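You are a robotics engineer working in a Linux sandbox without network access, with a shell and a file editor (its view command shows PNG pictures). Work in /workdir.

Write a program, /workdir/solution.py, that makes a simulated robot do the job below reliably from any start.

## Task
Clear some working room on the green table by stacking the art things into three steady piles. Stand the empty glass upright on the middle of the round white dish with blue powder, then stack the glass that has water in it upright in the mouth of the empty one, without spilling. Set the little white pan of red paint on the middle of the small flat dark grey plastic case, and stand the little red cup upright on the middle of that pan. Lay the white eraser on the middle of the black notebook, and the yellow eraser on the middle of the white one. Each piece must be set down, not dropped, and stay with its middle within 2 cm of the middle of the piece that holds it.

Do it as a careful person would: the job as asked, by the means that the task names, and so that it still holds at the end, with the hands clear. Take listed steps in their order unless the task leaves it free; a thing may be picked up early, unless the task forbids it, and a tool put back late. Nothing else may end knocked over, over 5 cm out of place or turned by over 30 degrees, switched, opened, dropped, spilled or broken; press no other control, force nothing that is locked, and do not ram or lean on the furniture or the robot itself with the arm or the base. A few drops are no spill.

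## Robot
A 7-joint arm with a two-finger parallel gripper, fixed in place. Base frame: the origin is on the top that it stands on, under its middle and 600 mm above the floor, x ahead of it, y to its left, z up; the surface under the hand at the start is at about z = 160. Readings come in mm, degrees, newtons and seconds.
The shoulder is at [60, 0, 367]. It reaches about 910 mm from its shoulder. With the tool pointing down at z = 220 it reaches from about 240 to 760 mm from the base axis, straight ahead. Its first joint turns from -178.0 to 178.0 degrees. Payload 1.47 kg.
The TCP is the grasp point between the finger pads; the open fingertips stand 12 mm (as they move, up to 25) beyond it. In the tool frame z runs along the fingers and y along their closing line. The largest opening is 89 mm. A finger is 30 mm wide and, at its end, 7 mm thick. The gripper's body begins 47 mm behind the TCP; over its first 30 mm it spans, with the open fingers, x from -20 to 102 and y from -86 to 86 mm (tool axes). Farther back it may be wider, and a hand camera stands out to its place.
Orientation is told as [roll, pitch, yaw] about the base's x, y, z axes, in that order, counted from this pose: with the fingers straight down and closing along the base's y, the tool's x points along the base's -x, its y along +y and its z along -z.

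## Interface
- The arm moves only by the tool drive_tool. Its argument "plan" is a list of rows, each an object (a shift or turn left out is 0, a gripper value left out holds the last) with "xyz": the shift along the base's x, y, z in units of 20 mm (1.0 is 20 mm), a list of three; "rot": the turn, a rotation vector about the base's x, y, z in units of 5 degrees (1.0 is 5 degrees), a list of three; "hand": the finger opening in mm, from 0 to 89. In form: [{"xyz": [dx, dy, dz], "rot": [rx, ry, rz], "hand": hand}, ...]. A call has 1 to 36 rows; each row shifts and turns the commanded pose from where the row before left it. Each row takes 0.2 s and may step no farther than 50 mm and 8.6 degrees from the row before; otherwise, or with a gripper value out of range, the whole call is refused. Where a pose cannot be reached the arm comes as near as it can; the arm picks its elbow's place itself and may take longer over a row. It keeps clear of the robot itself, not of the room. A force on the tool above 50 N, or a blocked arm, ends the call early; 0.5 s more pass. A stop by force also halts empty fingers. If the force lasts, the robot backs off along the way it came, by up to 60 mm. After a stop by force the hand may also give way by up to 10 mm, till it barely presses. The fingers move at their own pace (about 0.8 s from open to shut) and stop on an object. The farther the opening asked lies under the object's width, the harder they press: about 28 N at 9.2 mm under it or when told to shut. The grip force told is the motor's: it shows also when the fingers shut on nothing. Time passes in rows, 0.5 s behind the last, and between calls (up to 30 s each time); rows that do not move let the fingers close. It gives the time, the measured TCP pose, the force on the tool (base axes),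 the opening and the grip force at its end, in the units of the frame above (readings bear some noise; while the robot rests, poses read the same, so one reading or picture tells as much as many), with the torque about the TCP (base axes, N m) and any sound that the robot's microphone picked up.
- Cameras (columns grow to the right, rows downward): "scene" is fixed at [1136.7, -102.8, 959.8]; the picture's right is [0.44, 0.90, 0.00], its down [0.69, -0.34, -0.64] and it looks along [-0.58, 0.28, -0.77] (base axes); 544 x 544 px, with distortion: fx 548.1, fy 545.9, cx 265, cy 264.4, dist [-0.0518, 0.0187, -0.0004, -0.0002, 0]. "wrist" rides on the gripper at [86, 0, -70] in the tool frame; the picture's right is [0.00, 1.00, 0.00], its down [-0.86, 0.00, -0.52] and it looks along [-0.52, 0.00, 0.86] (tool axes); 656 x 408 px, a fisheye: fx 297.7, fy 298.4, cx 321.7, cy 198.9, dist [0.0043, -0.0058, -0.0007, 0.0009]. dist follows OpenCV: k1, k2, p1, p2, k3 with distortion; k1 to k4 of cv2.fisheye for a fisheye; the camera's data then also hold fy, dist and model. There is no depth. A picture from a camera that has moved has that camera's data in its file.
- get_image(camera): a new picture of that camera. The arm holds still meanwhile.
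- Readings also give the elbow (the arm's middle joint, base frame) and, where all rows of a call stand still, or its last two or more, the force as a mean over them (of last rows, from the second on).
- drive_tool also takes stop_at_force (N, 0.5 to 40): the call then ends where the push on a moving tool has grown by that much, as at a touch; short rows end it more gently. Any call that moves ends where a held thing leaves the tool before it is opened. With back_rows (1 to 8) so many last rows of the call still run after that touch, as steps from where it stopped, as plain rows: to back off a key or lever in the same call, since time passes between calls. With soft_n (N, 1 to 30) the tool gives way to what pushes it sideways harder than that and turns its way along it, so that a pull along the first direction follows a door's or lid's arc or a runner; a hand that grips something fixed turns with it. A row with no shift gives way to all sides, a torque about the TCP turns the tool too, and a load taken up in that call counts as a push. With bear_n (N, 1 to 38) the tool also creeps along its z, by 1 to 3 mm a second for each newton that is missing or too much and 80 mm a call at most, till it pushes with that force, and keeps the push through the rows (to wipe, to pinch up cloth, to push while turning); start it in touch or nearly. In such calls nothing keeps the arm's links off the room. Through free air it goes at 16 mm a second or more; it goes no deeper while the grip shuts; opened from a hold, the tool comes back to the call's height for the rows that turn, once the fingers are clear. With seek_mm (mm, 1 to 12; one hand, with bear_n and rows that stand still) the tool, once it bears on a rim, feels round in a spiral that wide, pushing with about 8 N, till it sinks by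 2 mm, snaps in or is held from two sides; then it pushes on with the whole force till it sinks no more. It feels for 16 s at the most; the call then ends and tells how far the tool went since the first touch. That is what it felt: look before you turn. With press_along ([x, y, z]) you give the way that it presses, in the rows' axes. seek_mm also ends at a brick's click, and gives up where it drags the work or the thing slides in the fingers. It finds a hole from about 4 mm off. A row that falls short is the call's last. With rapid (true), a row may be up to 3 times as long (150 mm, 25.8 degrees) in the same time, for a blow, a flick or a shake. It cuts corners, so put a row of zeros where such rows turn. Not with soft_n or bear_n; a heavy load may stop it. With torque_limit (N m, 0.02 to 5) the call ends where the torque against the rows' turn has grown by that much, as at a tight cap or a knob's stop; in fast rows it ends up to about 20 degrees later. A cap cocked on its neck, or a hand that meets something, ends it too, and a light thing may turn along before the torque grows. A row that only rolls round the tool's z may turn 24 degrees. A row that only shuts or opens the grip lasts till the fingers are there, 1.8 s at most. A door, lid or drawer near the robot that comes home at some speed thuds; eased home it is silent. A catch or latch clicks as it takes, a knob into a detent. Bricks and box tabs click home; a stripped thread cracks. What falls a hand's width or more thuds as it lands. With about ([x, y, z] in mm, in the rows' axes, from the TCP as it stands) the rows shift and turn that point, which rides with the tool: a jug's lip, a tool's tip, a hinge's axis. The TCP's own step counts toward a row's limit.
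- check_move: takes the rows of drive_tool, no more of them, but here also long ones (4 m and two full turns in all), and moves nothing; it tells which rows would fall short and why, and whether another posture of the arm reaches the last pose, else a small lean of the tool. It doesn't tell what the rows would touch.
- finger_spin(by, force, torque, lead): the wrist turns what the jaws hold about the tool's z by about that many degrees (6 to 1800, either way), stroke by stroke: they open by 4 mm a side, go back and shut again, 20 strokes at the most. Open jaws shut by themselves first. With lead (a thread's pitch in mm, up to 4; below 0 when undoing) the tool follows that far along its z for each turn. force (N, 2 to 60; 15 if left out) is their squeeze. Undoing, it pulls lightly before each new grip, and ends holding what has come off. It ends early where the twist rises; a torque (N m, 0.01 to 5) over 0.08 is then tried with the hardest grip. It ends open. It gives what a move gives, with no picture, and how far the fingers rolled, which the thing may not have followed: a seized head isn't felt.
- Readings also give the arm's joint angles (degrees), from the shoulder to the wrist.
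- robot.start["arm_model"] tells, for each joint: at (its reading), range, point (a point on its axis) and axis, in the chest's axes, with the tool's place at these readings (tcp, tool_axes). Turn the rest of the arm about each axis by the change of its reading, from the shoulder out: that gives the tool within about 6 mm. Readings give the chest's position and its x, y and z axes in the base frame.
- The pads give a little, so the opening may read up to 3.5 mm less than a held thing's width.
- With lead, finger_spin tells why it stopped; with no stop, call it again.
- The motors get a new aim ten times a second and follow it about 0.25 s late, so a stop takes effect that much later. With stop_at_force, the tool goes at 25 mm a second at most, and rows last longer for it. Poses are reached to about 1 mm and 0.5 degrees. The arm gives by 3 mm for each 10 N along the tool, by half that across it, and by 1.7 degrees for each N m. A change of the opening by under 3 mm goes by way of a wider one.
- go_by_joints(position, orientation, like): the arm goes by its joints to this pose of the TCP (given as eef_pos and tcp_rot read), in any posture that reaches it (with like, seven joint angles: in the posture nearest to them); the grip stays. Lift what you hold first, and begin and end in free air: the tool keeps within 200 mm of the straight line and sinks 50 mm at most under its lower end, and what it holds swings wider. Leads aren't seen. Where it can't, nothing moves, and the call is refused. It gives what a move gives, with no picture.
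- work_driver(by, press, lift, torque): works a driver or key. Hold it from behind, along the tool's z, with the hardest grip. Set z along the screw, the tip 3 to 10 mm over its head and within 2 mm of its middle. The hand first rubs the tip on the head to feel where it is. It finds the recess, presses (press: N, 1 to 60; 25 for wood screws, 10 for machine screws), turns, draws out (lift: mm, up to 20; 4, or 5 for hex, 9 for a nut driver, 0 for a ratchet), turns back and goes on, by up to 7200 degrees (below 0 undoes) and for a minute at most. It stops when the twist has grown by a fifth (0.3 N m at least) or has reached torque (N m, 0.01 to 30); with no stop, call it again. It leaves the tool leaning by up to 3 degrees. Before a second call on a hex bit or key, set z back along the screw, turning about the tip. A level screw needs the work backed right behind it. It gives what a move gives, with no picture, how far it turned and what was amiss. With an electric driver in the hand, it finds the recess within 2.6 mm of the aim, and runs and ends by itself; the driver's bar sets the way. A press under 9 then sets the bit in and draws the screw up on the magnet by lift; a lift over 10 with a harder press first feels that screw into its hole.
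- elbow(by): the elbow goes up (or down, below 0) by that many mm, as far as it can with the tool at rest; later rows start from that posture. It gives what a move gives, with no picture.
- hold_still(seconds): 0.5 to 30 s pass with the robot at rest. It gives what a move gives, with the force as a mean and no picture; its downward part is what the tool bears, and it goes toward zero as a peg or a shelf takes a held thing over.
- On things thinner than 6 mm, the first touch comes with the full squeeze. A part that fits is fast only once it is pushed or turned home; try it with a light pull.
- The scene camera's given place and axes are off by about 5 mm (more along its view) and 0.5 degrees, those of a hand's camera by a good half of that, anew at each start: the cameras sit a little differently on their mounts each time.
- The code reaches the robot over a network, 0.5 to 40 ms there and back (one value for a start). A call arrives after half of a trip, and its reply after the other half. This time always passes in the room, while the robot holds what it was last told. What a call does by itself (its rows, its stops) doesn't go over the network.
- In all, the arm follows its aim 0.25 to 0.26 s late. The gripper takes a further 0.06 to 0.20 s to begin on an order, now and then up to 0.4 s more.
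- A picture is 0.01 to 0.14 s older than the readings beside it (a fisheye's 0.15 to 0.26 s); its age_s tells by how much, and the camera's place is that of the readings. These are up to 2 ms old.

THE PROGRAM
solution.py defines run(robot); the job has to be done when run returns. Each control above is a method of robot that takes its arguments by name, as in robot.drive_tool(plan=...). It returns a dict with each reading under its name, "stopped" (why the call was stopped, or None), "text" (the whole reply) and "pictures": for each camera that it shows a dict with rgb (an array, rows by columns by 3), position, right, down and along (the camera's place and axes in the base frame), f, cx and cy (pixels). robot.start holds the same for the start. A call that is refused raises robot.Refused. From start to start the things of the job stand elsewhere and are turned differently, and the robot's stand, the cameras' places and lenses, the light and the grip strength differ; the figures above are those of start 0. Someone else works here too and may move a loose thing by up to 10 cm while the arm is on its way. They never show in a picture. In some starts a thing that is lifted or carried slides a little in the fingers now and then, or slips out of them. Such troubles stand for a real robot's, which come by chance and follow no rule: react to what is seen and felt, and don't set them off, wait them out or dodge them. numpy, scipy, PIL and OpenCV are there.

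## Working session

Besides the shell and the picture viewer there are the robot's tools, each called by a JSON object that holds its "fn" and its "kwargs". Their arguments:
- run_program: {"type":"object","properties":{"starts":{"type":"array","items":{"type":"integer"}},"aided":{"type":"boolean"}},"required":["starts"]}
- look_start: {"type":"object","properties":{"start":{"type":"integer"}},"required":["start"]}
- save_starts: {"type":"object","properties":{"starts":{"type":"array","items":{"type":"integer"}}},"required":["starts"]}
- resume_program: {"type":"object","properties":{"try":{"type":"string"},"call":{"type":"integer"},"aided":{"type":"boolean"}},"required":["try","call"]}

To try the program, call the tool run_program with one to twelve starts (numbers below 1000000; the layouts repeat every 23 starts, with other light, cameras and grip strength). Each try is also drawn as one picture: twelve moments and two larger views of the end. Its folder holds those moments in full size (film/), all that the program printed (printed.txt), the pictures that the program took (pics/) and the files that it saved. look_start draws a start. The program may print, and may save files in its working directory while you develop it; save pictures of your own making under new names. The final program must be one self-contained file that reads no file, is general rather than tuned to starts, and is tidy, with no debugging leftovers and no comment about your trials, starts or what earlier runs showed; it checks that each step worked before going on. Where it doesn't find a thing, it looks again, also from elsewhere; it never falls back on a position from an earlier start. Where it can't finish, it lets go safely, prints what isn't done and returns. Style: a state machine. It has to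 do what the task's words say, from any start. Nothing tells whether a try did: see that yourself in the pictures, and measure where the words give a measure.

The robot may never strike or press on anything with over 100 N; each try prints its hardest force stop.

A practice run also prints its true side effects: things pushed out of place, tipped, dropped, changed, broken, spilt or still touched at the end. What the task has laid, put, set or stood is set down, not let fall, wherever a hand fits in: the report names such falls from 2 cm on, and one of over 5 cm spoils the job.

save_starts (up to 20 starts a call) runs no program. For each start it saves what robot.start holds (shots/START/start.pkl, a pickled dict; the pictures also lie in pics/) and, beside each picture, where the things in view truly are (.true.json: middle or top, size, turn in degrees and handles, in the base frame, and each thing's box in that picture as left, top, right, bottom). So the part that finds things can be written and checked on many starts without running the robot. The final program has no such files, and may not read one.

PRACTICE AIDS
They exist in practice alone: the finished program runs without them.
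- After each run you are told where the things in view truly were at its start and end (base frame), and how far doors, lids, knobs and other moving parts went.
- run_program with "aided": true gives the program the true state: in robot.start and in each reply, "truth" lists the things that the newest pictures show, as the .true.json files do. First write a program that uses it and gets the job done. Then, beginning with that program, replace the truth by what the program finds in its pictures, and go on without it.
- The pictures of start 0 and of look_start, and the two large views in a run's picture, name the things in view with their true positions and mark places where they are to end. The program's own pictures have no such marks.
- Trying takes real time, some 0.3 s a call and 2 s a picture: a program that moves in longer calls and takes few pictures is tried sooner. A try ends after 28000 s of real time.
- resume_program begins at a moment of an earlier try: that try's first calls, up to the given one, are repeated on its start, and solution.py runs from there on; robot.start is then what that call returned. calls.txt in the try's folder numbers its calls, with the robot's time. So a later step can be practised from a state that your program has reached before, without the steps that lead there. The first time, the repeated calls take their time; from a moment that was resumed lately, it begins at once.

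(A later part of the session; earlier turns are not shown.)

```bash
cd /workdir && ls && wc -l p_*.py && cat p_head.py p_post.py p_arm.py
```

```text
ba.pkl
ba.py
data.py
dev.py
dump.py
kin0.py
lib0.py
mk.sh
mont.py
mount.pkl
o.txt
p_arm.py
p_dev.py
p_eye.py
p_head.py
p_job.py
p_plan.py
p_post.py
p_world.py
pics
runs
shots
solution.py
start0
t.py
tc.py
tp.py
ts.py
v
vis0.py
   81 p_arm.py
   63 p_dev.py
  317 p_eye.py
   70 p_head.py
  373 p_job.py
  167 p_plan.py
   45 p_post.py
  150 p_world.py
 1266 total
"""Stacks the art things on the green table into three piles.

Lengths are in mm and angles in degrees, in the robot's base frame.  A pose of the hand is
(x, y, z, heading, lean): the camera stands out towards the heading, the fingers lean from
straight down towards it, and their closing line is always level.
"""
from dataclasses import dataclass
from enum import Enum, auto
from itertools import product

import cv2
import numpy as np
from scipy import ndimage
from scipy.optimize import least_squares
from scipy.spatial.transform import Rotation

SHOULDER = np.array([60.0, 0.0, 367.0])
UP = np.array([0.0, 0.0, 1.0])
TOOL_DOWN = np.diag([-1.0, 1.0, -1.0])
CAMERA_ON_TOOL = np.array([86.0, 0.0, -70.0])
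CAMERA_AXES_ON_TOOL = np.array([[0, 1, 0], [-0.8563, 0, -0.5165], [-0.5165, 0, 0.8563]])
WIDE_OPEN = 89.0
NOMINAL_TABLE = 160.0
HOVER = 60.0
NEST_DEPTH = 19.0


def wrap(angle, period=360.0):
    return (angle + period / 2) % period - period / 2


def unit(angle):
    angle = np.radians(angle)
    return np.stack([np.cos(angle), np.sin(angle)], -1)


def bearing(xy):
    """Direction of a place as seen from the shoulder."""
    xy = np.asarray(xy)
    return np.degrees(np.arctan2(xy[..., 1] - SHOULDER[1], xy[..., 0] - SHOULDER[0]))


def tool_axes(pose):
    """Rotation matrices (tool to base) of one or many poses."""
    pose = np.asarray(pose, float)
    heading, lean = np.radians(pose[..., 3]), np.radians(pose[..., 4])
    ch, sh, cl, sl = np.cos(heading), np.sin(heading), np.cos(lean), np.sin(lean)
    x = np.stack([ch * cl, sh * cl, sl], -1)
    z = np.stack([ch * sl, sh * sl, -cl], -1)
    return np.stack([x, np.cross(z, x), z], -1)


def make_pose(xy, z, heading, lean):
    """A pose whose heading is counted within half a turn of the arm's own direction."""
    ahead = bearing(xy)
    return np.array([xy[0], xy[1], z, ahead + wrap(heading - ahead), lean], float)


def raised(pose, by):
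    return pose + np.array([0, 0, by, 0, 0])


def shifted(pose, ahead, aside, up):
    return pose + np.r_[ahead * unit(pose[3]) + aside * unit(pose[3] + 90), up, 0, 0]


def tip_depth(opening):
    """How far the fingertips stand beyond the TCP; they swing on 53.5 mm links."""
    return np.sqrt(53.5 ** 2 - (opening / 2 - 10) ** 2) - 28.5


class Posture:
    """Where the arm's links are at many poses, with the elbow up in the arm's plane."""

    UPPER_ARM, UPPER_BEND = np.hypot(293, 52.5), np.arctan2(52.5, 293)
    FOREARM, FORE_BEND = np.hypot(342.5, 77.5), np.arctan2(77.5, 342.5)
    WRIST_BACK, WRIST_ASIDE = 247.0, 76.0

    def __init__(self, poses):
        axes = tool_axes(poses)
        along = axes[:, :, 2]
        flange = poses[:, :3] - self.WRIST_BACK * along
        wrist = flange - self.WRIST_ASIDE * np.c_[unit(bearing(poses)), np.zeros(len(poses))]
        for _ in range(12):
            azimuth = bearing(wrist)
            out = np.c_[unit(azimuth), np.zeros(len(poses))]
            normal = np.cross(UP, out)
            span = np.linalg.norm(wrist - SHOULDER, axis=1)
            rise = np.arcsin((wrist[:, 2] - SHOULDER[2]) / span)
            upper = rise + self._corner(self.UPPER_ARM, span, self.FOREARM) + self.UPPER_BEND
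            fore = rise - self._corner(self.FOREARM, span, self.UPPER_ARM) - self.FORE_BEND
            forearm = out * np.cos(fore)[:, None] + UP * np.sin(fore)[:, None]
            hinge = np.cross(forearm, along)
            hinge = hinge * np.sign((hinge * normal).sum(1))[:, None] + 0.005 * normal
            hinge /= np.linalg.norm(hinge, axis=1)[:, None]
            wrist = (wrist + 2 * (flange + self.WRIST_ASIDE * np.cross(hinge, along))) / 3
        self.wrist, self.forearm, self.hinge, self.flange = wrist, forearm, hinge, flange
        self.slack = self.UPPER_ARM + self.FOREARM - span
        self.joints = np.c_[azimuth, 90 - np.degrees(upper), np.zeros(len(poses)), np.degrees(upper - fore),
                            self._turn(normal, hinge, forearm), self._turn(forearm, along, hinge),
                            self._turn(hinge, -axes[:, :, 1], along)]

    @staticmethod
    def _corner(a, b, opposite):
        return np.arccos(np.clip((a * a + b * b - opposite * opposite) / (2 * a * b), -1, 1))

    @staticmethod
    def _turn(a, b, axis):
        return np.degrees(np.arctan2((np.cross(a, b) * axis).sum(1), (a * b).sum(1)))

    @property
    def feasible(self):
        joints = np.abs(self.joints)
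        return (self.slack > 2.5) & (joints[:, 3] < 160) & (joints[:, 4] < 50) & (joints[:, 6] < 160)


class Arm:
    """Drives the robot along poses and keeps track of the pose that it was last told."""

    def __init__(self, robot):
        self.robot = robot
        self.reading = robot.start
        self.aim = None
        self.aim_axes = None

    @property
    def position(self):
        return np.array(self.reading["eef_pos"], float)

    @property
    def axes(self):
        return Rotation.from_euler("xyz", self.reading["tcp_rot"], degrees=True).as_matrix() @ TOOL_DOWN

    @property
    def opening(self):
        return self.reading["opening"]

    @property
    def pose(self):
        x, y, z = self.axes.T
        heading = np.degrees(np.arctan2(y[0], -y[1]))
        return make_pose(self.position, self.position[2], heading, np.degrees(np.arctan2(x[2], -z[2])))

    def adopt_reading(self):
        self.aim, self.aim_axes = self.pose, self.axes

    def unfold(self, pose):
        """Goes to a pose by the joints, into the posture with the elbow up."""
        orientation = Rotation.from_matrix(tool_axes(pose) @ TOOL_DOWN).as_euler("xyz", degrees=True)
        self.reading = self.robot.go_by_joints(position=pose[:3].tolist(), orientation=orientation.tolist(),
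                                               like=Posture(pose[None]).joints[0].tolist())
        self.adopt_reading()

    def move(self, goal, speed=150.0, touch=None):
        """Moves in a straight line, easing in and out; returns why it was stopped, or None."""
        start = self.aim.copy()
        change = goal - start
        seconds = max(np.linalg.norm(change[:3]) / min(speed, 150), np.hypot(*change[3:]) / min(0.2 * speed + 8, 26))
        count = int(np.ceil(seconds / 0.2)) + 1
        share = np.linspace(0, 1, count + 1)[1:]
        if touch is None:
            share = (1 - np.cos(np.pi * share)) / 2
        poses = start + share[:, None] * change
        for first in range(0, count, 35):
            stopped = self._drive(poses[first:first + 35], touch)
            if stopped:
                return stopped
        return None

    def _drive(self, poses, touch):
        rows, place, axes = [], self.aim[:3], self.aim_axes
        for pose in poses:
            turn = Rotation.from_matrix(tool_axes(pose) @ axes.T).as_rotvec(degrees=True)
            rows.append({"xyz": ((pose[:3] - place) / 20).tolist(), "rot": (turn / 5).tolist()})
            place, axes = pose[:3], tool_axes(pose)
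        options = {} if touch is None else {"stop_at_force": touch}
        self.reading = self.robot.drive_tool(plan=rows + [{"xyz": [0, 0, 0]}], **options)
        miss = self.position - place
        stopped = self.reading["stopped"] or ("fell short" if np.linalg.norm(miss) > 6 else None)
        if stopped:
            self.adopt_reading()
        else:
            # The readings scatter round the commanded pose, so only a part of the miss is believed.
            twist = Rotation.from_matrix(self.axes @ axes.T).as_rotvec()
            self.aim = poses[-1] + np.r_[0.25 * miss, 0, 0]
            self.aim_axes = Rotation.from_rotvec(0.25 * twist).as_matrix() @ axes
        return stopped

    def set_opening(self, opening):
        self.reading = self.robot.drive_tool(plan=[{"hand": float(np.clip(opening, 0, WIDE_OPEN))}])

    def load(self, seconds=3.0):
        """Mean downward force on the tool."""
        self.reading = self.robot.hold_still(seconds=seconds)
        return -self.reading["force"][2]
```

```bash
cd /workdir && cat p_eye.py
```

```text
def ramp(value, low, high):
    return np.clip((value - low) / (high - low), 0, 1)


def hand_boxes(opening):
    """The hand as boxes (x, y and z range in the tool's axes); the first six are the fingers."""
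    gap, tip = opening / 2, tip_depth(opening)
    knuckle = np.interp(opening, [0, 35, 60, 89], [52, 67, 77, 86])
    finger = [((-15, 15), (gap, gap + 8), (tip - 16, tip)),
              ((-15, 15), (gap, gap + 11), (tip - 46, tip - 16)),
              ((-18, 18), (gap + 4, knuckle), (-110, tip - 44))]
    mirrored = [(x, (-y[1], -y[0]), z) for x, y, z in finger]
    return np.array(finger + mirrored + [
        ((-24, 24), (-52, 52), (-75, -47)), ((-37, 37), (-52, 52), (-160, -75)),
        ((-57, -33), (-17, 17), (-122, -82)), ((74, 112), (-16, 16), (-102, -66)),
        ((37, 80), (-10, 10), (-135, -90))], float)


def box_points(box, step):
    """Points on the surface of a box."""
    lines = [np.linspace(low, high, int(np.ceil((high - low) / step)) + 1) for low, high in box]
    points = np.stack(np.meshgrid(*lines), -1).reshape(-1, 3)
    return points[((points == box[:, 0]) | (points == box[:, 1])).any(1)]


def plane_points(centre, half, step, z):
    line = np.arange(-round(half / step), round(half / step) + 1) * step
    x, y = np.meshgrid(centre[0] + line, centre[1] + line, indexing="ij")
    return np.dstack([x, y, np.full_like(x, z)])


def outline_gap(offsets, yaw, size, shape):
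    """Distance of points from a box's or an oval's outline round the origin; below 0 inside it."""
    along, across = np.abs(offsets @ unit(yaw)), np.abs(offsets @ unit(yaw + 90))
    length, width = size[0] / 2, size[1] / 2
    if shape == "box":
        return np.maximum(along - length, across - width)
    radius = np.hypot(along, across) + 1e-9
    return radius - radius / (np.hypot(along / length, across / width) + 1e-9)


class View:
    """A picture with its lens and place.

    Its colours are (brightness, redness, blueness), each a logarithm of a ratio to the table's
    own, which takes out the light and the colour cast.
    """

    def __init__(self, picture, opening=WIDE_OPEN, mount_error=np.zeros(3)):
        self.lens = {key: picture[key] for key in ("f", "fy", "cx", "cy", "dist", "model")}
        self.axes = np.array([picture["right"], picture["down"], picture["along"]], float)
        self.origin = np.array(picture["position"], float)
        red, green, blue = np.log(picture["rgb"].astype(np.float32) + 4).transpose(2, 0, 1)
        colours = np.dstack([green, red - green, blue - green])
        self.colours = colours - self._table_colour(colours)
        self.usable = np.ones(green.shape, np.uint8)
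        if self.lens["model"] == "fisheye":
            self.tool_axes = self.axes.T @ CAMERA_AXES_ON_TOOL
            self.tool_place = self.origin - self.tool_axes @ CAMERA_ON_TOOL
            self.origin = self.origin + self.tool_axes @ mount_error
            self._mask_hand(opening)

    @staticmethod
    def _table_colour(colours):
        smooth = cv2.blur(colours, (5, 5))[::3, ::3].reshape(-1, 3)
        colour = np.array([np.log(110), -0.12, -0.10])
        for reach in (0.07, 0.05, 0.04, 0.03):
            alike = (np.hypot(*(smooth[:, 1:] - colour[1:]).T) < reach) & (np.abs(smooth[:, 0] - colour[0]) < 0.5)
            if alike.sum() > 200:
                colour = np.median(smooth[alike], 0)
        return colour.astype(np.float32)

    def _mask_hand(self, opening):
        rows, columns = np.indices(self.usable.shape)
        self.usable[np.hypot(columns - self.lens["cx"], rows - self.lens["cy"]) > 1.07 * self.lens["f"]] = 0
        body = [np.array([(-20, 20), (y, y + 26), (-75, -44)]) for y in range(-52, 52, 26)]
        for box in [*hand_boxes(opening)[:6], *body]:
            self.hide(self.from_tool(box_points(box + [-1.5, 1.5], 12)))

    def hide(self, points):
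        """Marks what lies behind a convex thing as unseen."""
        cv2.fillConvexPoly(self.usable, cv2.convexHull(self.project(points).round().astype(np.int32)), 0)

    def from_tool(self, points):
        return self.tool_place + points @ self.tool_axes.T

    def on_level(self, point, z):
        """Where the line of sight through a point crosses a height."""
        return (self.origin + (point - self.origin) * (z - self.origin[2]) / (point[2] - self.origin[2]))[:2]

    def project(self, points):
        x, y, z = np.moveaxis((points - self.origin) @ self.axes.T, -1, 0)
        k = self.lens["dist"]
        if self.lens["model"] == "fisheye":
            aside = np.hypot(x, y) + 1e-9
            angle = np.arctan2(aside, z)
            scale = np.minimum(angle, 1.5) * np.polyval([*k[3::-1], 1], np.minimum(angle, 1.5) ** 2) / aside
            u, v = x * scale, y * scale
        else:
            x, y = x / np.maximum(z, 1), y / np.maximum(z, 1)
            square = np.minimum(x * x + y * y, 1)
            scale = np.polyval([k[4], k[1], k[0], 1], square)
            u = x * scale + 2 * k[2] * x * y + k[3] * (square + 2 * x * x)
            v = y * scale + 2 * k[3] * x * y + k[2] * (square + 2 * y * y)
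        return np.stack([self.lens["f"] * u + self.lens["cx"], self.lens["fy"] * v + self.lens["cy"]], -1)

    def sample(self, points):
        """Colours at a grid of points, and how well each is seen (0 to 1)."""
        pixels = self.project(points).astype(np.float32)
        colours = cv2.remap(self.colours, pixels, None, cv2.INTER_LINEAR, borderMode=cv2.BORDER_REPLICATE)
        ray = points - self.origin
        slant = np.hypot(ray[..., 0], ray[..., 1]) / np.abs(ray[..., 2])
        seen = cv2.remap(self.usable, pixels, None, cv2.INTER_NEAREST) * ramp(slant, 1.8, 1.0)
        return colours, seen.astype(np.float32)


def find_mount_error(pictures):
    """How far the hand's camera sits from its given place, from where the open fingers show."""
    edges = [((-13.7, 44.5, -20), (-13.7, 44.5, 6), (-2, 0, 0)), ((-10, 44.5, 9.8), (10, 44.5, 9.8), (0, 0, 1.5)),
             ((14.6, 48, 11.3), (14.6, 52, 11.3), (0, 0, 1)), ((14.6, 52.8, -3), (14.6, 52.8, 9), (0, 0.7, 0)),
             ((14.6, 53.8, -20), (14.6, 53.8, -7), (0, 0.7, 0))]
    pairs = np.concatenate([np.linspace(first, last, 8)[:, None] + np.outer([1, -1], outward)
                            for first, last, outward in edges])
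    pairs = np.concatenate([pairs, pairs * [1, -1, 1]])
    views = [View(picture) for picture in pictures]
    light = np.mean([np.minimum(view.colours[..., 0], 0) for view in views], 0)
    error = np.zeros(3)
    for reach in ((6, 6, 14), (1, 1, 2.5)):
        shifts = np.stack(np.meshgrid(*[np.linspace(-r, r, 15) for r in reach]), -1).reshape(-1, 3)
        trials = error + shifts @ CAMERA_AXES_ON_TOOL
        pixels = views[0].project(views[0].from_tool(pairs - trials[:, None, None]))
        values = ndimage.map_coordinates(light, [pixels[..., 1], pixels[..., 0]], order=1)
        error = trials[(values[..., 0] - values[..., 1]).mean(1).argmax()]
    return error


def looks_green(light, redness, blueness, step):
    return ramp(cv2.blur(np.hypot(redness, blueness), (3, 3)), 0.1, 0.06) * ramp(np.abs(light + 0.1), 0.7, 0.5)


def looks_blue(light, redness, blueness, step):
    return ramp(blueness - redness, 0.3, 0.45) * ramp(light, -0.5, -0.3)


def looks_bright_red(light, redness, blueness, step):
    return ramp(redness, 0.4, 0.7) * ramp(light, -1.6, -1.2) * ramp(blueness, -0.35, -0.2)


def looks_deep_red(light, redness, blueness, step):
    return ramp(redness, 0.5, 0.8) * (0.4 + 0.6 * ramp(light, -0.8, -1.2))


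def looks_yellow(light, redness, blueness, step):
    return ramp(blueness, -0.35, -0.6) * ramp(redness + blueness, 0.5, 0.1) * ramp(light, -0.9, -0.6)


def looks_white(light, redness, blueness, step):
    paper = ramp(light, 0.1, 0.35) * ramp(redness, 0.03, 0.08) * ramp(redness, 0.32, 0.24)
    return cv2.morphologyEx(paper, cv2.MORPH_CLOSE, np.ones((int(3 / step) * 2 + 1,) * 2))


def looks_black(light, redness, blueness, step):
    return ramp(redness, 0.06, 0.11) * ramp(redness, 0.32, 0.24) * ramp(light, 0.4, 0.2) * ramp(light, -1.5, -1.1)


def looks_smoky(light, redness, blueness, step):
    """A little darker than the table round it, and hardly of another colour."""
    levels = np.clip(100 * light + 128, 0, 255).astype(np.uint8)
    around = (cv2.medianBlur(levels, int(45 / step) * 2 + 1).astype(np.float32) - 128) / 100
    tint = cv2.blur(np.hypot(redness - 0.05, blueness), (3, 3))
    return ramp(around - light, 0.06, 0.22) * ramp(around - light, 0.8, 0.6) * ramp(tint, 0.12, 0.07)


def looks_solid(light, redness, blueness, step):
    """Dark or teal, as the sharpener, its plug and the toolbox are."""
    teal = ramp(blueness - redness, 0.07, 0.13) * ramp(blueness - redness, 0.5, 0.4) * ramp(light, 0.3, 0.1)
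    return np.maximum(teal, ramp(light, -0.55, -0.75) * ramp(redness, 0.5, 0.3))


def looks_cluttered(light, redness, blueness, step):
    return np.maximum(ramp(light, 0.2, 0.35) * ramp(redness, 0.04, 0.08), looks_solid(light, redness, blueness, step))


def looks_like_a_line(light, redness, blueness, step):
    """Thin and darker than what lies on both sides of it."""
    reach = cv2.getStructuringElement(cv2.MORPH_ELLIPSE, (int(round(3 / step)) * 2 + 1,) * 2)
    return ramp(cv2.morphologyEx(light, cv2.MORPH_BLACKHAT, reach), 0.05, 0.3)


@dataclass(frozen=True)
class Kind:
    """A thing's size, and the look and outline that it shows from above at a level over its foot."""
    size: tuple
    looks: object
    outline: tuple
    level: float
    enough: float
    shape: str = "box"

    def vote(self, *colours):
        """1 for the thing's look, -1 for bare table, and less against it for anything else."""
        alike = self.looks(*colours)
        return alike - (1 - alike) * (1 if self.shape == "ring" else 0.4 + 0.6 * looks_green(*colours))

    def template(self, yaw, step):
        """Weights that add up to 1 on the thing's outline and to -1 on a band round it."""
        band = max(5, 0.06 * self.outline[1])
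        grid = plane_points((0, 0), np.hypot(*self.outline) / 2 + band + 3, step, 0)[..., :2]
        outside = outline_gap(grid + 0.01, yaw, self.outline, self.shape)
        if self.shape == "ring":
            outside = np.abs(outside) - 1.5
        soft = max(step, 1.0)
        inner = ramp(outside, soft, -soft)
        outer = (1 - inner) * ramp(outside, band + soft, band - soft)
        inner = inner * (1 + ramp(outside, -2 * band, -band))
        return (inner / inner.sum() - outer / outer.sum()).astype(np.float32)


RIM_RADIUS, WATER_RADIUS, WATER_DEPTH, WATER_TINT = 38.2, 35.1, 45.0, 0.016
GLASS = Kind((78.5, 78.5, 92), looks_like_a_line, (76.4, 76.4), 92, 0.17, "ring")
DISH = Kind((100, 100, 9), looks_blue, (78, 78), 8, 0.38, "oval")
CASE = Kind((54, 33, 12), looks_smoky, (54, 34), 6, 0.52)
PAN = Kind((44, 32, 11), looks_bright_red, (39, 27), 10, 0.46)
CUP = Kind((50, 39, 21), looks_deep_red, (48, 40), 17, 0.5, "oval")
NOTEBOOK = Kind((210, 155, 13), looks_black, (210, 153), 10, 0.52)
WHITE_ERASER = Kind((60, 24, 12), looks_white, (60, 25), 9, 0.54)
YELLOW_ERASER = Kind((45, 22, 11), looks_yellow, (45, 22), 8, 0.5)


@dataclass
class Sighting:
    xy: np.ndarray
    yaw: float
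    score: float


def agreement(views, look, points):
    """The share of the views that show a look at each point, and how well the point is seen at all."""
    step = points[1, 0, 0] - points[0, 0, 0]
    total = weight = np.zeros(points.shape[:2], np.float32)
    for view in views:
        colours, seen = view.sample(points)
        total = total + seen * look(*np.ascontiguousarray(colours.transpose(2, 0, 1)), step)
        weight = weight + seen
    return (total / np.maximum(weight, 0.5)).astype(np.float32), np.minimum(2 * weight, 1)


def match(views, kind, foot, centre, reach, step, yaws, count=1):
    """The places near the centre where the kind's template fits best."""
    points = plane_points(centre, reach + np.hypot(*kind.outline) / 2 + 30, step, foot + kind.level)
    votes, seen = agreement(views, kind.vote, points)
    scores = np.stack([cv2.filter2D(votes, -1, kind.template(yaw, step)) for yaw in yaws]) / 2
    best = np.where(np.linalg.norm(points[..., :2] - centre, axis=-1) <= reach, scores.max(0), -1)
    found = []
    for _ in range(count):
        i, j = np.unravel_index(best.argmax(), best.shape)
        yaw = yaws[scores[:, i, j].argmax()]
        in_sight = cv2.filter2D(seen, -1, np.abs(kind.template(yaw, step)))[i, j] / 2
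        found.append(Sighting(points[i, j, :2].copy(), yaw, best[i, j] / max(in_sight, 0.65)))
        best[np.linalg.norm(points[..., :2] - points[i, j, :2], axis=-1) < kind.size[1]] = -1
    return found


def search(views, kind, foot, centre, reach, count=1):
    """Sightings of a kind that stands at the height foot, the best first."""
    is_round = kind.outline[0] == kind.outline[1]
    large = kind.size[0] > 150
    turn = 5.0 if large else 15.0
    rough = match(views, kind, foot, centre, reach, 4.0 if large else 1.5,
                  [0.0] if is_round else np.arange(0, 180, turn), count + 1)
    fine = [match(views, kind, foot, one.xy, 6 if large else 3, 1.0 if large else 0.5,
                  [0.0] if is_round else one.yaw + turn * np.linspace(-0.8, 0.8, 9))[0] for one in rough]
    return sorted((one for one in fine if one.score >= kind.enough), key=lambda one: -one.score)[:count]


def dark_line(colours):
    return ndimage.gaussian_filter1d(np.minimum(colours[..., 0], 0.1), 11, axis=1, order=2)


def water_edge(colours):
    return -ndimage.gaussian_filter1d(colours[..., 2] - colours[..., 1], 7, axis=1, order=1)


def fit_circle(view, centre, radius, response, reach):
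    """Fits a level circle to where the response peaks along its spokes; None if too few agree."""
    spokes, centre = unit(np.arange(0, 360, 3)), np.array(centre, float)
    basis = np.c_[spokes, np.ones(len(spokes))]
    for reach in (reach, 2.0):
        radii = radius + np.arange(-reach - 4, reach + 4, 0.1)
        colours, _ = view.sample(centre + np.pad(spokes[:, None] * radii[:, None], [(0, 0), (0, 0), (0, 1)]))
        strength = ndimage.uniform_filter1d(response(colours)[:, 40:-40], 3, axis=0, mode="wrap")
        peaks = radii[40 + strength.argmax(1)]
        used = strength.max(1) >= 0.5 * np.median(strength.max(1))
        fit = np.array([0, 0, np.median(peaks[used])])
        for scale in (1.5, 0.3):
            fit = least_squares(lambda x: (basis @ x - peaks)[used], fit, loss="cauchy", f_scale=scale).x
        centre[:2] += fit[:2]
        radius = fit[2]
    agreeing = used & (np.abs(basis @ fit - peaks) < 0.5)
    return (centre, radius) if agreeing.mean() > 0.4 else None


def measure_rim(view, centre):
    """The middle of a glass's rim in space; its distance follows from how large it shows."""
    circle = fit_circle(view, centre, RIM_RADIUS, dark_line, 5)
    return None if circle is None else view.origin + (circle[0] - view.origin) * RIM_RADIUS / circle[1]


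def wateriness(view, xy, foot):
    """How much bluer a glass shows, from above, just inside the water's edge than outside it."""
    radii = WATER_RADIUS + np.r_[-4:-1:0.5, 1.5:4.5:0.5]
    ring = unit(np.arange(0, 360, 3))[:, None] * radii[:, None] + xy
    colours, _ = view.sample(np.dstack([ring, np.full(ring.shape[:2], foot + WATER_DEPTH)]))
    tint = colours[..., 2] - colours[..., 1]
    return np.median(tint[:, :6].mean(1) - tint[:, 6:].mean(1))
```

```bash
cd /workdir && cat p_world.py p_plan.py
```

```text
@dataclass(eq=False)
class Thing:
    name: str
    kind: Kind
    holder: "Thing" = None
    xy: np.ndarray = None
    yaw: float = 0.0
    foot: float = 0.0

    @property
    def top(self):
        return self.foot + self.kind.size[2]

    @property
    def seat(self):
        """The height at which the next piece of a pile stands on it."""
        return self.top - (NEST_DEPTH if self.kind is GLASS else 0)

    def gap(self, xy):
        return outline_gap(xy - self.xy, self.yaw, self.kind.size, self.kind.shape)


class Footprint:
    """Cells of the table that something stands on, up to the height top."""

    def __init__(self, points, taken, top):
        self.corner, self.step, self.top = points[0, 0, :2], points[1, 0, 0] - points[0, 0, 0], top
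        self.gaps = np.full(taken.shape, 1000.0)
        if taken.any():
            self.gaps = (ndimage.distance_transform_edt(~taken) - ndimage.distance_transform_edt(taken)) * self.step

    def gap(self, xy):
        cells = np.moveaxis((xy - self.corner) / self.step, -1, 0)
        return ndimage.map_coordinates(self.gaps, cells, order=0, cval=1000.0)


def opened(mask, cells):
    return ndimage.binary_opening(mask, np.ones((cells, cells)))


class Table:
    """The table top with its fixtures and the things of the job."""

    def __init__(self, things):
        self.things = things
        self.z = NOMINAL_TABLE
        self.middle = 0.0
        self.fixtures = []
        self.clutter = None

    @property
    def centre(self):
        return SHOULDER[:2] + 620 * unit(self.middle)

    def find_middle(self, views):
        """The bearing that halves the green surface within reach."""
        points = plane_points(SHOULDER, 900, 8, self.z)
        reach = np.linalg.norm(points[..., :2] - SHOULDER[:2], axis=-1)
        green = opened(agreement(views, looks_green, points)[0] > 0.5, 3) & (reach > 300) & (reach < 900)
        if green.any():
            self.middle = np.median(bearing(points[green]))

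    def find_height(self, views):
        """Checks the height where the lines of sight to the blue powder cross."""
        normals, targets = [], []
        for view in views:
            for dish in search([view], DISH, self.z, self.centre, 450):
                ray = np.r_[dish.xy, self.z + DISH.level] - view.origin
                normals.append(np.eye(3) - np.outer(ray, ray) / (ray @ ray))
                targets.append(normals[-1] @ view.origin)
        if len(normals) >= 3:
            crossing = np.linalg.solve(sum(normals), sum(targets))
            scatter = max(np.linalg.norm(n @ crossing - t) for n, t in zip(normals, targets))
            if scatter < 4 and abs(crossing[2] - DISH.level - self.z) > 8:
                self.z = crossing[2] - DISH.level

    def locate(self, views):
        """Searches the whole table for the things whose place is not known; tells whether all are now."""
        for thing in self.things:
            if thing.xy is None:
                found = [one for one in search(views, thing.kind, self.z, self.centre, 520, 3)
                         if np.linalg.norm(one.xy - SHOULDER[:2]) < 930 and not self.is_twin(thing, one.xy)]
                if found:
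                    thing.xy, thing.yaw, thing.foot = found[0].xy, found[0].yaw, self.height_under(thing, found[0].xy)
        return len(self.known()) == len(self.things)

    def is_twin(self, thing, xy):
        """Whether a place is that of another thing of the same look, beside which this one stands."""
        return any(other is not thing and other.kind is thing.kind and other.gap(xy) < 0
                   and not (other is thing.holder and thing.foot > other.foot + 40) for other in self.known())

    def sight(self, thing, view):
        """Finds a thing near its last place in a close view; tells whether it is there to be seen."""
        found = [one for one in search([view], thing.kind, thing.foot, thing.xy, 135, 2)
                 if not self.is_twin(thing, one.xy) and (thing.kind is not GLASS or one.score > 0.28)]
        if not found:
            return False
        best = max(found, key=lambda one: one.score + 0.1 * (np.linalg.norm(one.xy - thing.xy) < 15))
        foot = self.height_under(thing, best.xy)
        if thing.kind is GLASS:
            rim = measure_rim(view, np.r_[best.xy, thing.top])
            if rim is not None and abs(rim[2] - thing.top) < 4:
                best.xy, foot = view.on_level(rim, thing.top), thing.foot
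            elif rim is not None:
                best.xy, foot = rim[:2], rim[2] - GLASS.size[2]
        elif foot != thing.foot:
            best.xy = view.on_level(np.r_[best.xy, thing.foot + thing.kind.level], foot + thing.kind.level)
        thing.xy, thing.yaw, thing.foot = best.xy, best.yaw, foot
        return True

    def map_fixtures(self, views):
        """Carves out what else stands on the table, layer by layer."""
        def plane(height):
            return plane_points(self.centre, 520, 2, self.z + height)

        green = opened(agreement(views, looks_green, plane(0))[0] > 0.5, 9)
        hull = cv2.convexHull(np.argwhere(green)[:, ::-1].astype(np.int32))
        allowed = cv2.fillConvexPoly(np.zeros(green.shape, np.uint8), hull, 1) > 0
        low = allowed.copy()
        for thing in self.known():
            low &= thing.gap(plane(0)[..., :2]) > (6 if thing.kind is not GLASS else -20)
            allowed &= thing.gap(plane(0)[..., :2]) > (45 if thing.kind is NOTEBOOK else 0)
        self.clutter = Footprint(plane(8), low & (agreement(views, looks_cluttered, plane(8))[0] > 0.5), self.z + 11)
        self.fixtures = []
        for height, top in ((28, 40), (60, 80), (100, 115)):
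            solid = ndimage.binary_closing(agreement(views, looks_solid, plane(height))[0] > 0.7, np.ones((2, 2)))
            solid = opened(ndimage.binary_fill_holes(solid), 5 if height < 50 else 9)
            self.fixtures.append(Footprint(plane(height), solid & allowed, self.z + top))
            allowed = allowed & ndimage.binary_dilation(solid, iterations=3)

    def clutter_near(self, thing, view):
        """The low clutter round a thing, as sharp as a close view shows it."""
        points = plane_points(thing.xy, 70, 0.5, self.z + 9)
        cluttered, seen = agreement([view], looks_cluttered, points)
        mapped = self.clutter.gap(points[..., :2])
        taken = np.where(seen > 0.5, (cluttered > 0.5) & (mapped < 6), mapped < 0) & (thing.gap(points[..., :2]) > 2)
        return Footprint(points, opened(taken, 5), self.clutter.top)

    def known(self):
        return [thing for thing in self.things if thing.xy is not None]

    def obstacles(self, *without):
        return self.fixtures + [thing for thing in self.known() if thing not in without]

    def height_under(self, thing, xy):
        """The height of what a thing would stand on at a place."""
        below = [other for other in self.known() if other is thing.holder or (thing.holder and not other.holder)]
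        return max([self.z] + [other.seat for other in below if other.gap(xy) < 0])


@dataclass(eq=False)
class Grip:
    """How the hand takes a piece: the piece's middle lies ahead of the TCP, its foot lower by drop."""
    piece: Thing
    pose: np.ndarray
    width: float
    opening: float
    ahead: float
    drop: float
    turn: float

    def over(self, xy, foot, heading):
        """The pose that holds the piece with its middle and foot there."""
        return make_pose(xy - self.ahead * unit(heading), foot + self.drop, heading, self.pose[4])

    def load_points(self, poses):
        """Points on the held piece at many poses."""
        length, width, height = self.piece.kind.size
        points = box_points(np.array([(-length / 2, length / 2), (-width / 2, width / 2), (0, height)]), 14)
        if self.piece.kind.shape != "box":
            points[:, :2] /= np.maximum(np.hypot(points[:, 0] / length, points[:, 1] / width) * 2, 1)[:, None]
        yaw = poses[:, 3:4] + self.turn
        flat = points[:, :1] * unit(yaw) + points[:, 1:2] * unit(yaw + 90) + self.ahead * unit(poses[:, 3:4])
        return poses[:, None, :3] + np.dstack([flat, np.broadcast_to(points[:, 2] - self.drop, flat.shape[:2])])


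def gaps(points, obstacles):
    """The least distance of each pose's points from the obstacles, which all stand like columns."""
    least = np.full(points.shape[:2], 100.0)
    for obstacle in obstacles:
        aside, above = obstacle.gap(points[..., :2]), points[..., 2] - obstacle.top
        least = np.minimum(least, np.where((aside > 0) & (above > 0), np.hypot(aside, above), np.maximum(aside, above)))
    return least


def on_tool(poses, boxes, step):
    points = np.concatenate([box_points(box, step) for box in boxes])
    return poses[:, None, :3] + points @ tool_axes(poses).transpose(0, 2, 1)


def arm_gaps(poses, opening, obstacles):
    """The least distance of the hand behind the fingertips and of the wrist from the obstacles."""
    arm, along = Posture(poses), tool_axes(poses)[:, :, 2]
    balls = [arm.flange + along * by for by in (-40, 0, 40, 85)] + [arm.wrist + arm.hinge * by for by in (-40, 0, 40)]
    balls += [arm.wrist - arm.forearm * by for by in (50, 100, 150, 200)]
    hand = on_tool(poses, np.delete(hand_boxes(opening), [0, 3], 0), 16)
    return np.minimum(gaps(hand, obstacles).min(1), gaps(np.stack(balls, 1), obstacles).min(1) - 45)


def room(poses, opening, grip, obstacles):
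    """The least distance of the arm, the fingers and their load from the obstacles."""
    points = on_tool(poses, hand_boxes(opening)[[0, 3]], 16)
    if grip:
        points = np.concatenate([points, grip.load_points(poses)], 1)
    return np.minimum(arm_gaps(poses, opening, obstacles), gaps(points, obstacles).min(1))


def stance_costs(poses, opening, obstacles, now):
    """How awkward each pose is; infinite where it, or the way up from it, is out of reach."""
    reachable = Posture(poses).feasible & Posture(raised(poses, HOVER)).feasible
    tips = gaps(on_tool(poses, hand_boxes(opening)[[0, 3]], 4), obstacles)
    tight = np.maximum(20 - arm_gaps(poses, opening, obstacles), 0)
    costs = 3 * np.maximum(4 - tips.min(1), 0) + 150 * np.maximum(1 - tips, 0).mean(1) + 0.15 * tight ** 2
    if now is not None:
        costs += 3 * ramp(np.abs(poses[:, 3:] - now[3:]).sum(1), 3, 9)
    return np.where(reachable, costs + 0.02 * np.abs(poses[:, 3] - bearing(poses)), np.inf)


def plan_placing(grip, xy, foot, yaw, obstacles, now):
    """The best pose to set the held piece down there, along the given yaw if it can; and its cost."""
    if grip.piece.kind is GLASS:
        turns = np.arange(-20.0, 21, 5)
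        headings, costs = bearing(xy) + turns, 0.3 * np.abs(turns)
    else:
        turns = np.arange(0.0, 360, 15)
        headings, costs = yaw - grip.turn + turns, 0.25 * np.abs(wrap(turns, 180))
    poses = np.array([grip.over(xy, foot, heading) for heading in headings])
    costs = costs + stance_costs(poses, release_opening(grip), obstacles, now)
    return poses[costs.argmin()], costs.min()


def release_opening(grip):
    return min(grip.width + 14, WIDE_OPEN)


def glass_grips(glass):
    """Groups of grips just under the rim, leaning so that the camera looks down into the glass."""
    drop = GLASS.size[2] - 13
    for lean in (50, 45, 55, 40, 35):
        for ahead in (0, 4, 8, 12):
            turns = np.arange(-20.0, 21, 5)
            grips = [Grip(glass, make_pose(glass.xy - ahead * unit(heading), glass.foot + drop, heading, lean),
                          GLASS.size[0], WIDE_OPEN, ahead, drop, 0) for heading in bearing(glass.xy) + turns]
            yield grips, 0.3 * np.abs(turns) + 0.6 * abs(lean - 50) + ahead


def small_grips(piece):
    """Groups of grips across and along a small piece; leaning, shifted or askew where room is short."""
    length, width, height = piece.kind.size
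    for skew, (turn, span, side), lean, (spare, asides) in product(
            (0, 15, -15), ((0, width, length), (90, length, width)), (0, 15, -15, 30, -30),
            ((16, (0,)), (9, (0, -3.5, 3.5)))):
        shifts = [ahead for ahead in (0, -4, 4, -8, 8) if abs(ahead) <= side / 5 * (piece.kind.shape == "box")]
        options = list(product((piece.yaw - turn - skew, piece.yaw - turn - skew + 180), shifts, asides))
        slant = np.radians(abs(lean))
        drop = max(height - 13, 3) + tip_depth(span) * np.cos(slant) + 15 * np.sin(slant)
        opening = span + spare + (0.26 * min(side, 30) if skew else 0)
        grips = [Grip(piece, make_pose(piece.xy - ahead * unit(heading) + aside * unit(heading + 90),
                                       piece.foot + drop, heading, lean), span, opening, ahead, drop, turn)
                 for heading, ahead, aside in options]
        costs = np.array([0.6 * abs(ahead) + 1.5 * abs(aside) for _, ahead, aside in options])
        yield grips, costs + 0.3 * abs(lean) + 4 * (lean < 0) + 0.4 * (16 - spare) + 6 * (turn > 0) + abs(skew)


def plan_grip(piece, obstacles, now, refused=()):
    """The best grip that also lets the piece be set on its holder; None if there is none."""
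    best, least, placing, holder = None, np.inf, {}, piece.holder
    for grips, costs in glass_grips(piece) if piece.kind is GLASS else small_grips(piece):
        first = grips[0]
        if costs.min() >= least:
            continue
        key = (first.pose[4], first.turn, first.ahead)
        if key not in placing:
            placing[key] = plan_placing(first, holder.xy, holder.seat, holder.yaw, obstacles, None)[1]
        poses = np.array([grip.pose for grip in grips])
        costs = costs + placing[key] + stance_costs(poses, first.opening, obstacles, now)
        for grip in refused:
            alike = np.abs(wrap(poses[:, 3] - grip.pose[3], 180)) < 20
            costs += alike * (10 + 60 * ramp(np.linalg.norm(poses[:, :2] - grip.pose[:2], axis=1), 5, 2))
        if costs.min() < least:
            best, least = grips[costs.argmin()], costs.min()
    return best


def plan_route(start, goal, opening, grip, obstacles):
    """Poses to pass on the lowest roomy way from one free pose to another; None if there is none."""
    def lifted(pose, z):
        return raised(pose, max(z - pose[2], 0))

    halfway, low = (start + goal) / 2, min(start[2], goal[2])
    leaning, upright = sorted((start, goal), key=lambda pose: -abs(pose[4]))
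    turned = np.array([bearing(halfway) + leaning[3] - bearing(leaning), upright[4]])
    aside = unit(np.degrees(np.arctan2(*(goal - start)[1::-1])) + 90)
    places = [halfway[:2] + by * aside for by in (0, 70, -70, 140, -140)] + [SHOULDER[:2] + 520 * unit(bearing(halfway))]
    vias = [np.r_[xy, halfway[2], angles] for xy in places for angles in (halfway[3:], turned)]
    best, least = None, np.inf
    for rise in (0, 30, 60, 100, 140, 190):
        for via in [None] + vias:
            corners = [start, lifted(start, low + rise), via, lifted(goal, low + rise), goal]
            corners = [lifted(pose, low + rise) if pose is via else pose for pose in corners if pose is not None]
            legs = [np.linalg.norm((b - a) * [1, 1, 1, 2, 2]) for a, b in zip(corners, corners[1:])]
            cost = 0.1 * sum(legs) + 0.2 * rise + 5 * (via is not None)
            if cost >= least:
                continue
            poses = np.concatenate([np.linspace(a, b, int(leg / 15) + 2)
                                    for a, b, leg in zip(corners, corners[1:], legs)])
            away = np.minimum(*[np.linalg.norm((poses - end) * [1, 1, 1, 2, 2], axis=1) for end in (start, goal)])
            if not Posture(poses).feasible[away > 5].all():
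                continue
            free = room(poses, opening, grip, obstacles)
            wanted = np.minimum(25, min(free[0], free[-1]) + 0.3 * away)
            cost += 0.5 * (np.maximum(wanted - free, 0) ** 2).sum()
            if cost < least:
                best, least = [b for b, leg in zip(corners[1:], legs) if leg > 0.2], cost
    return best
```

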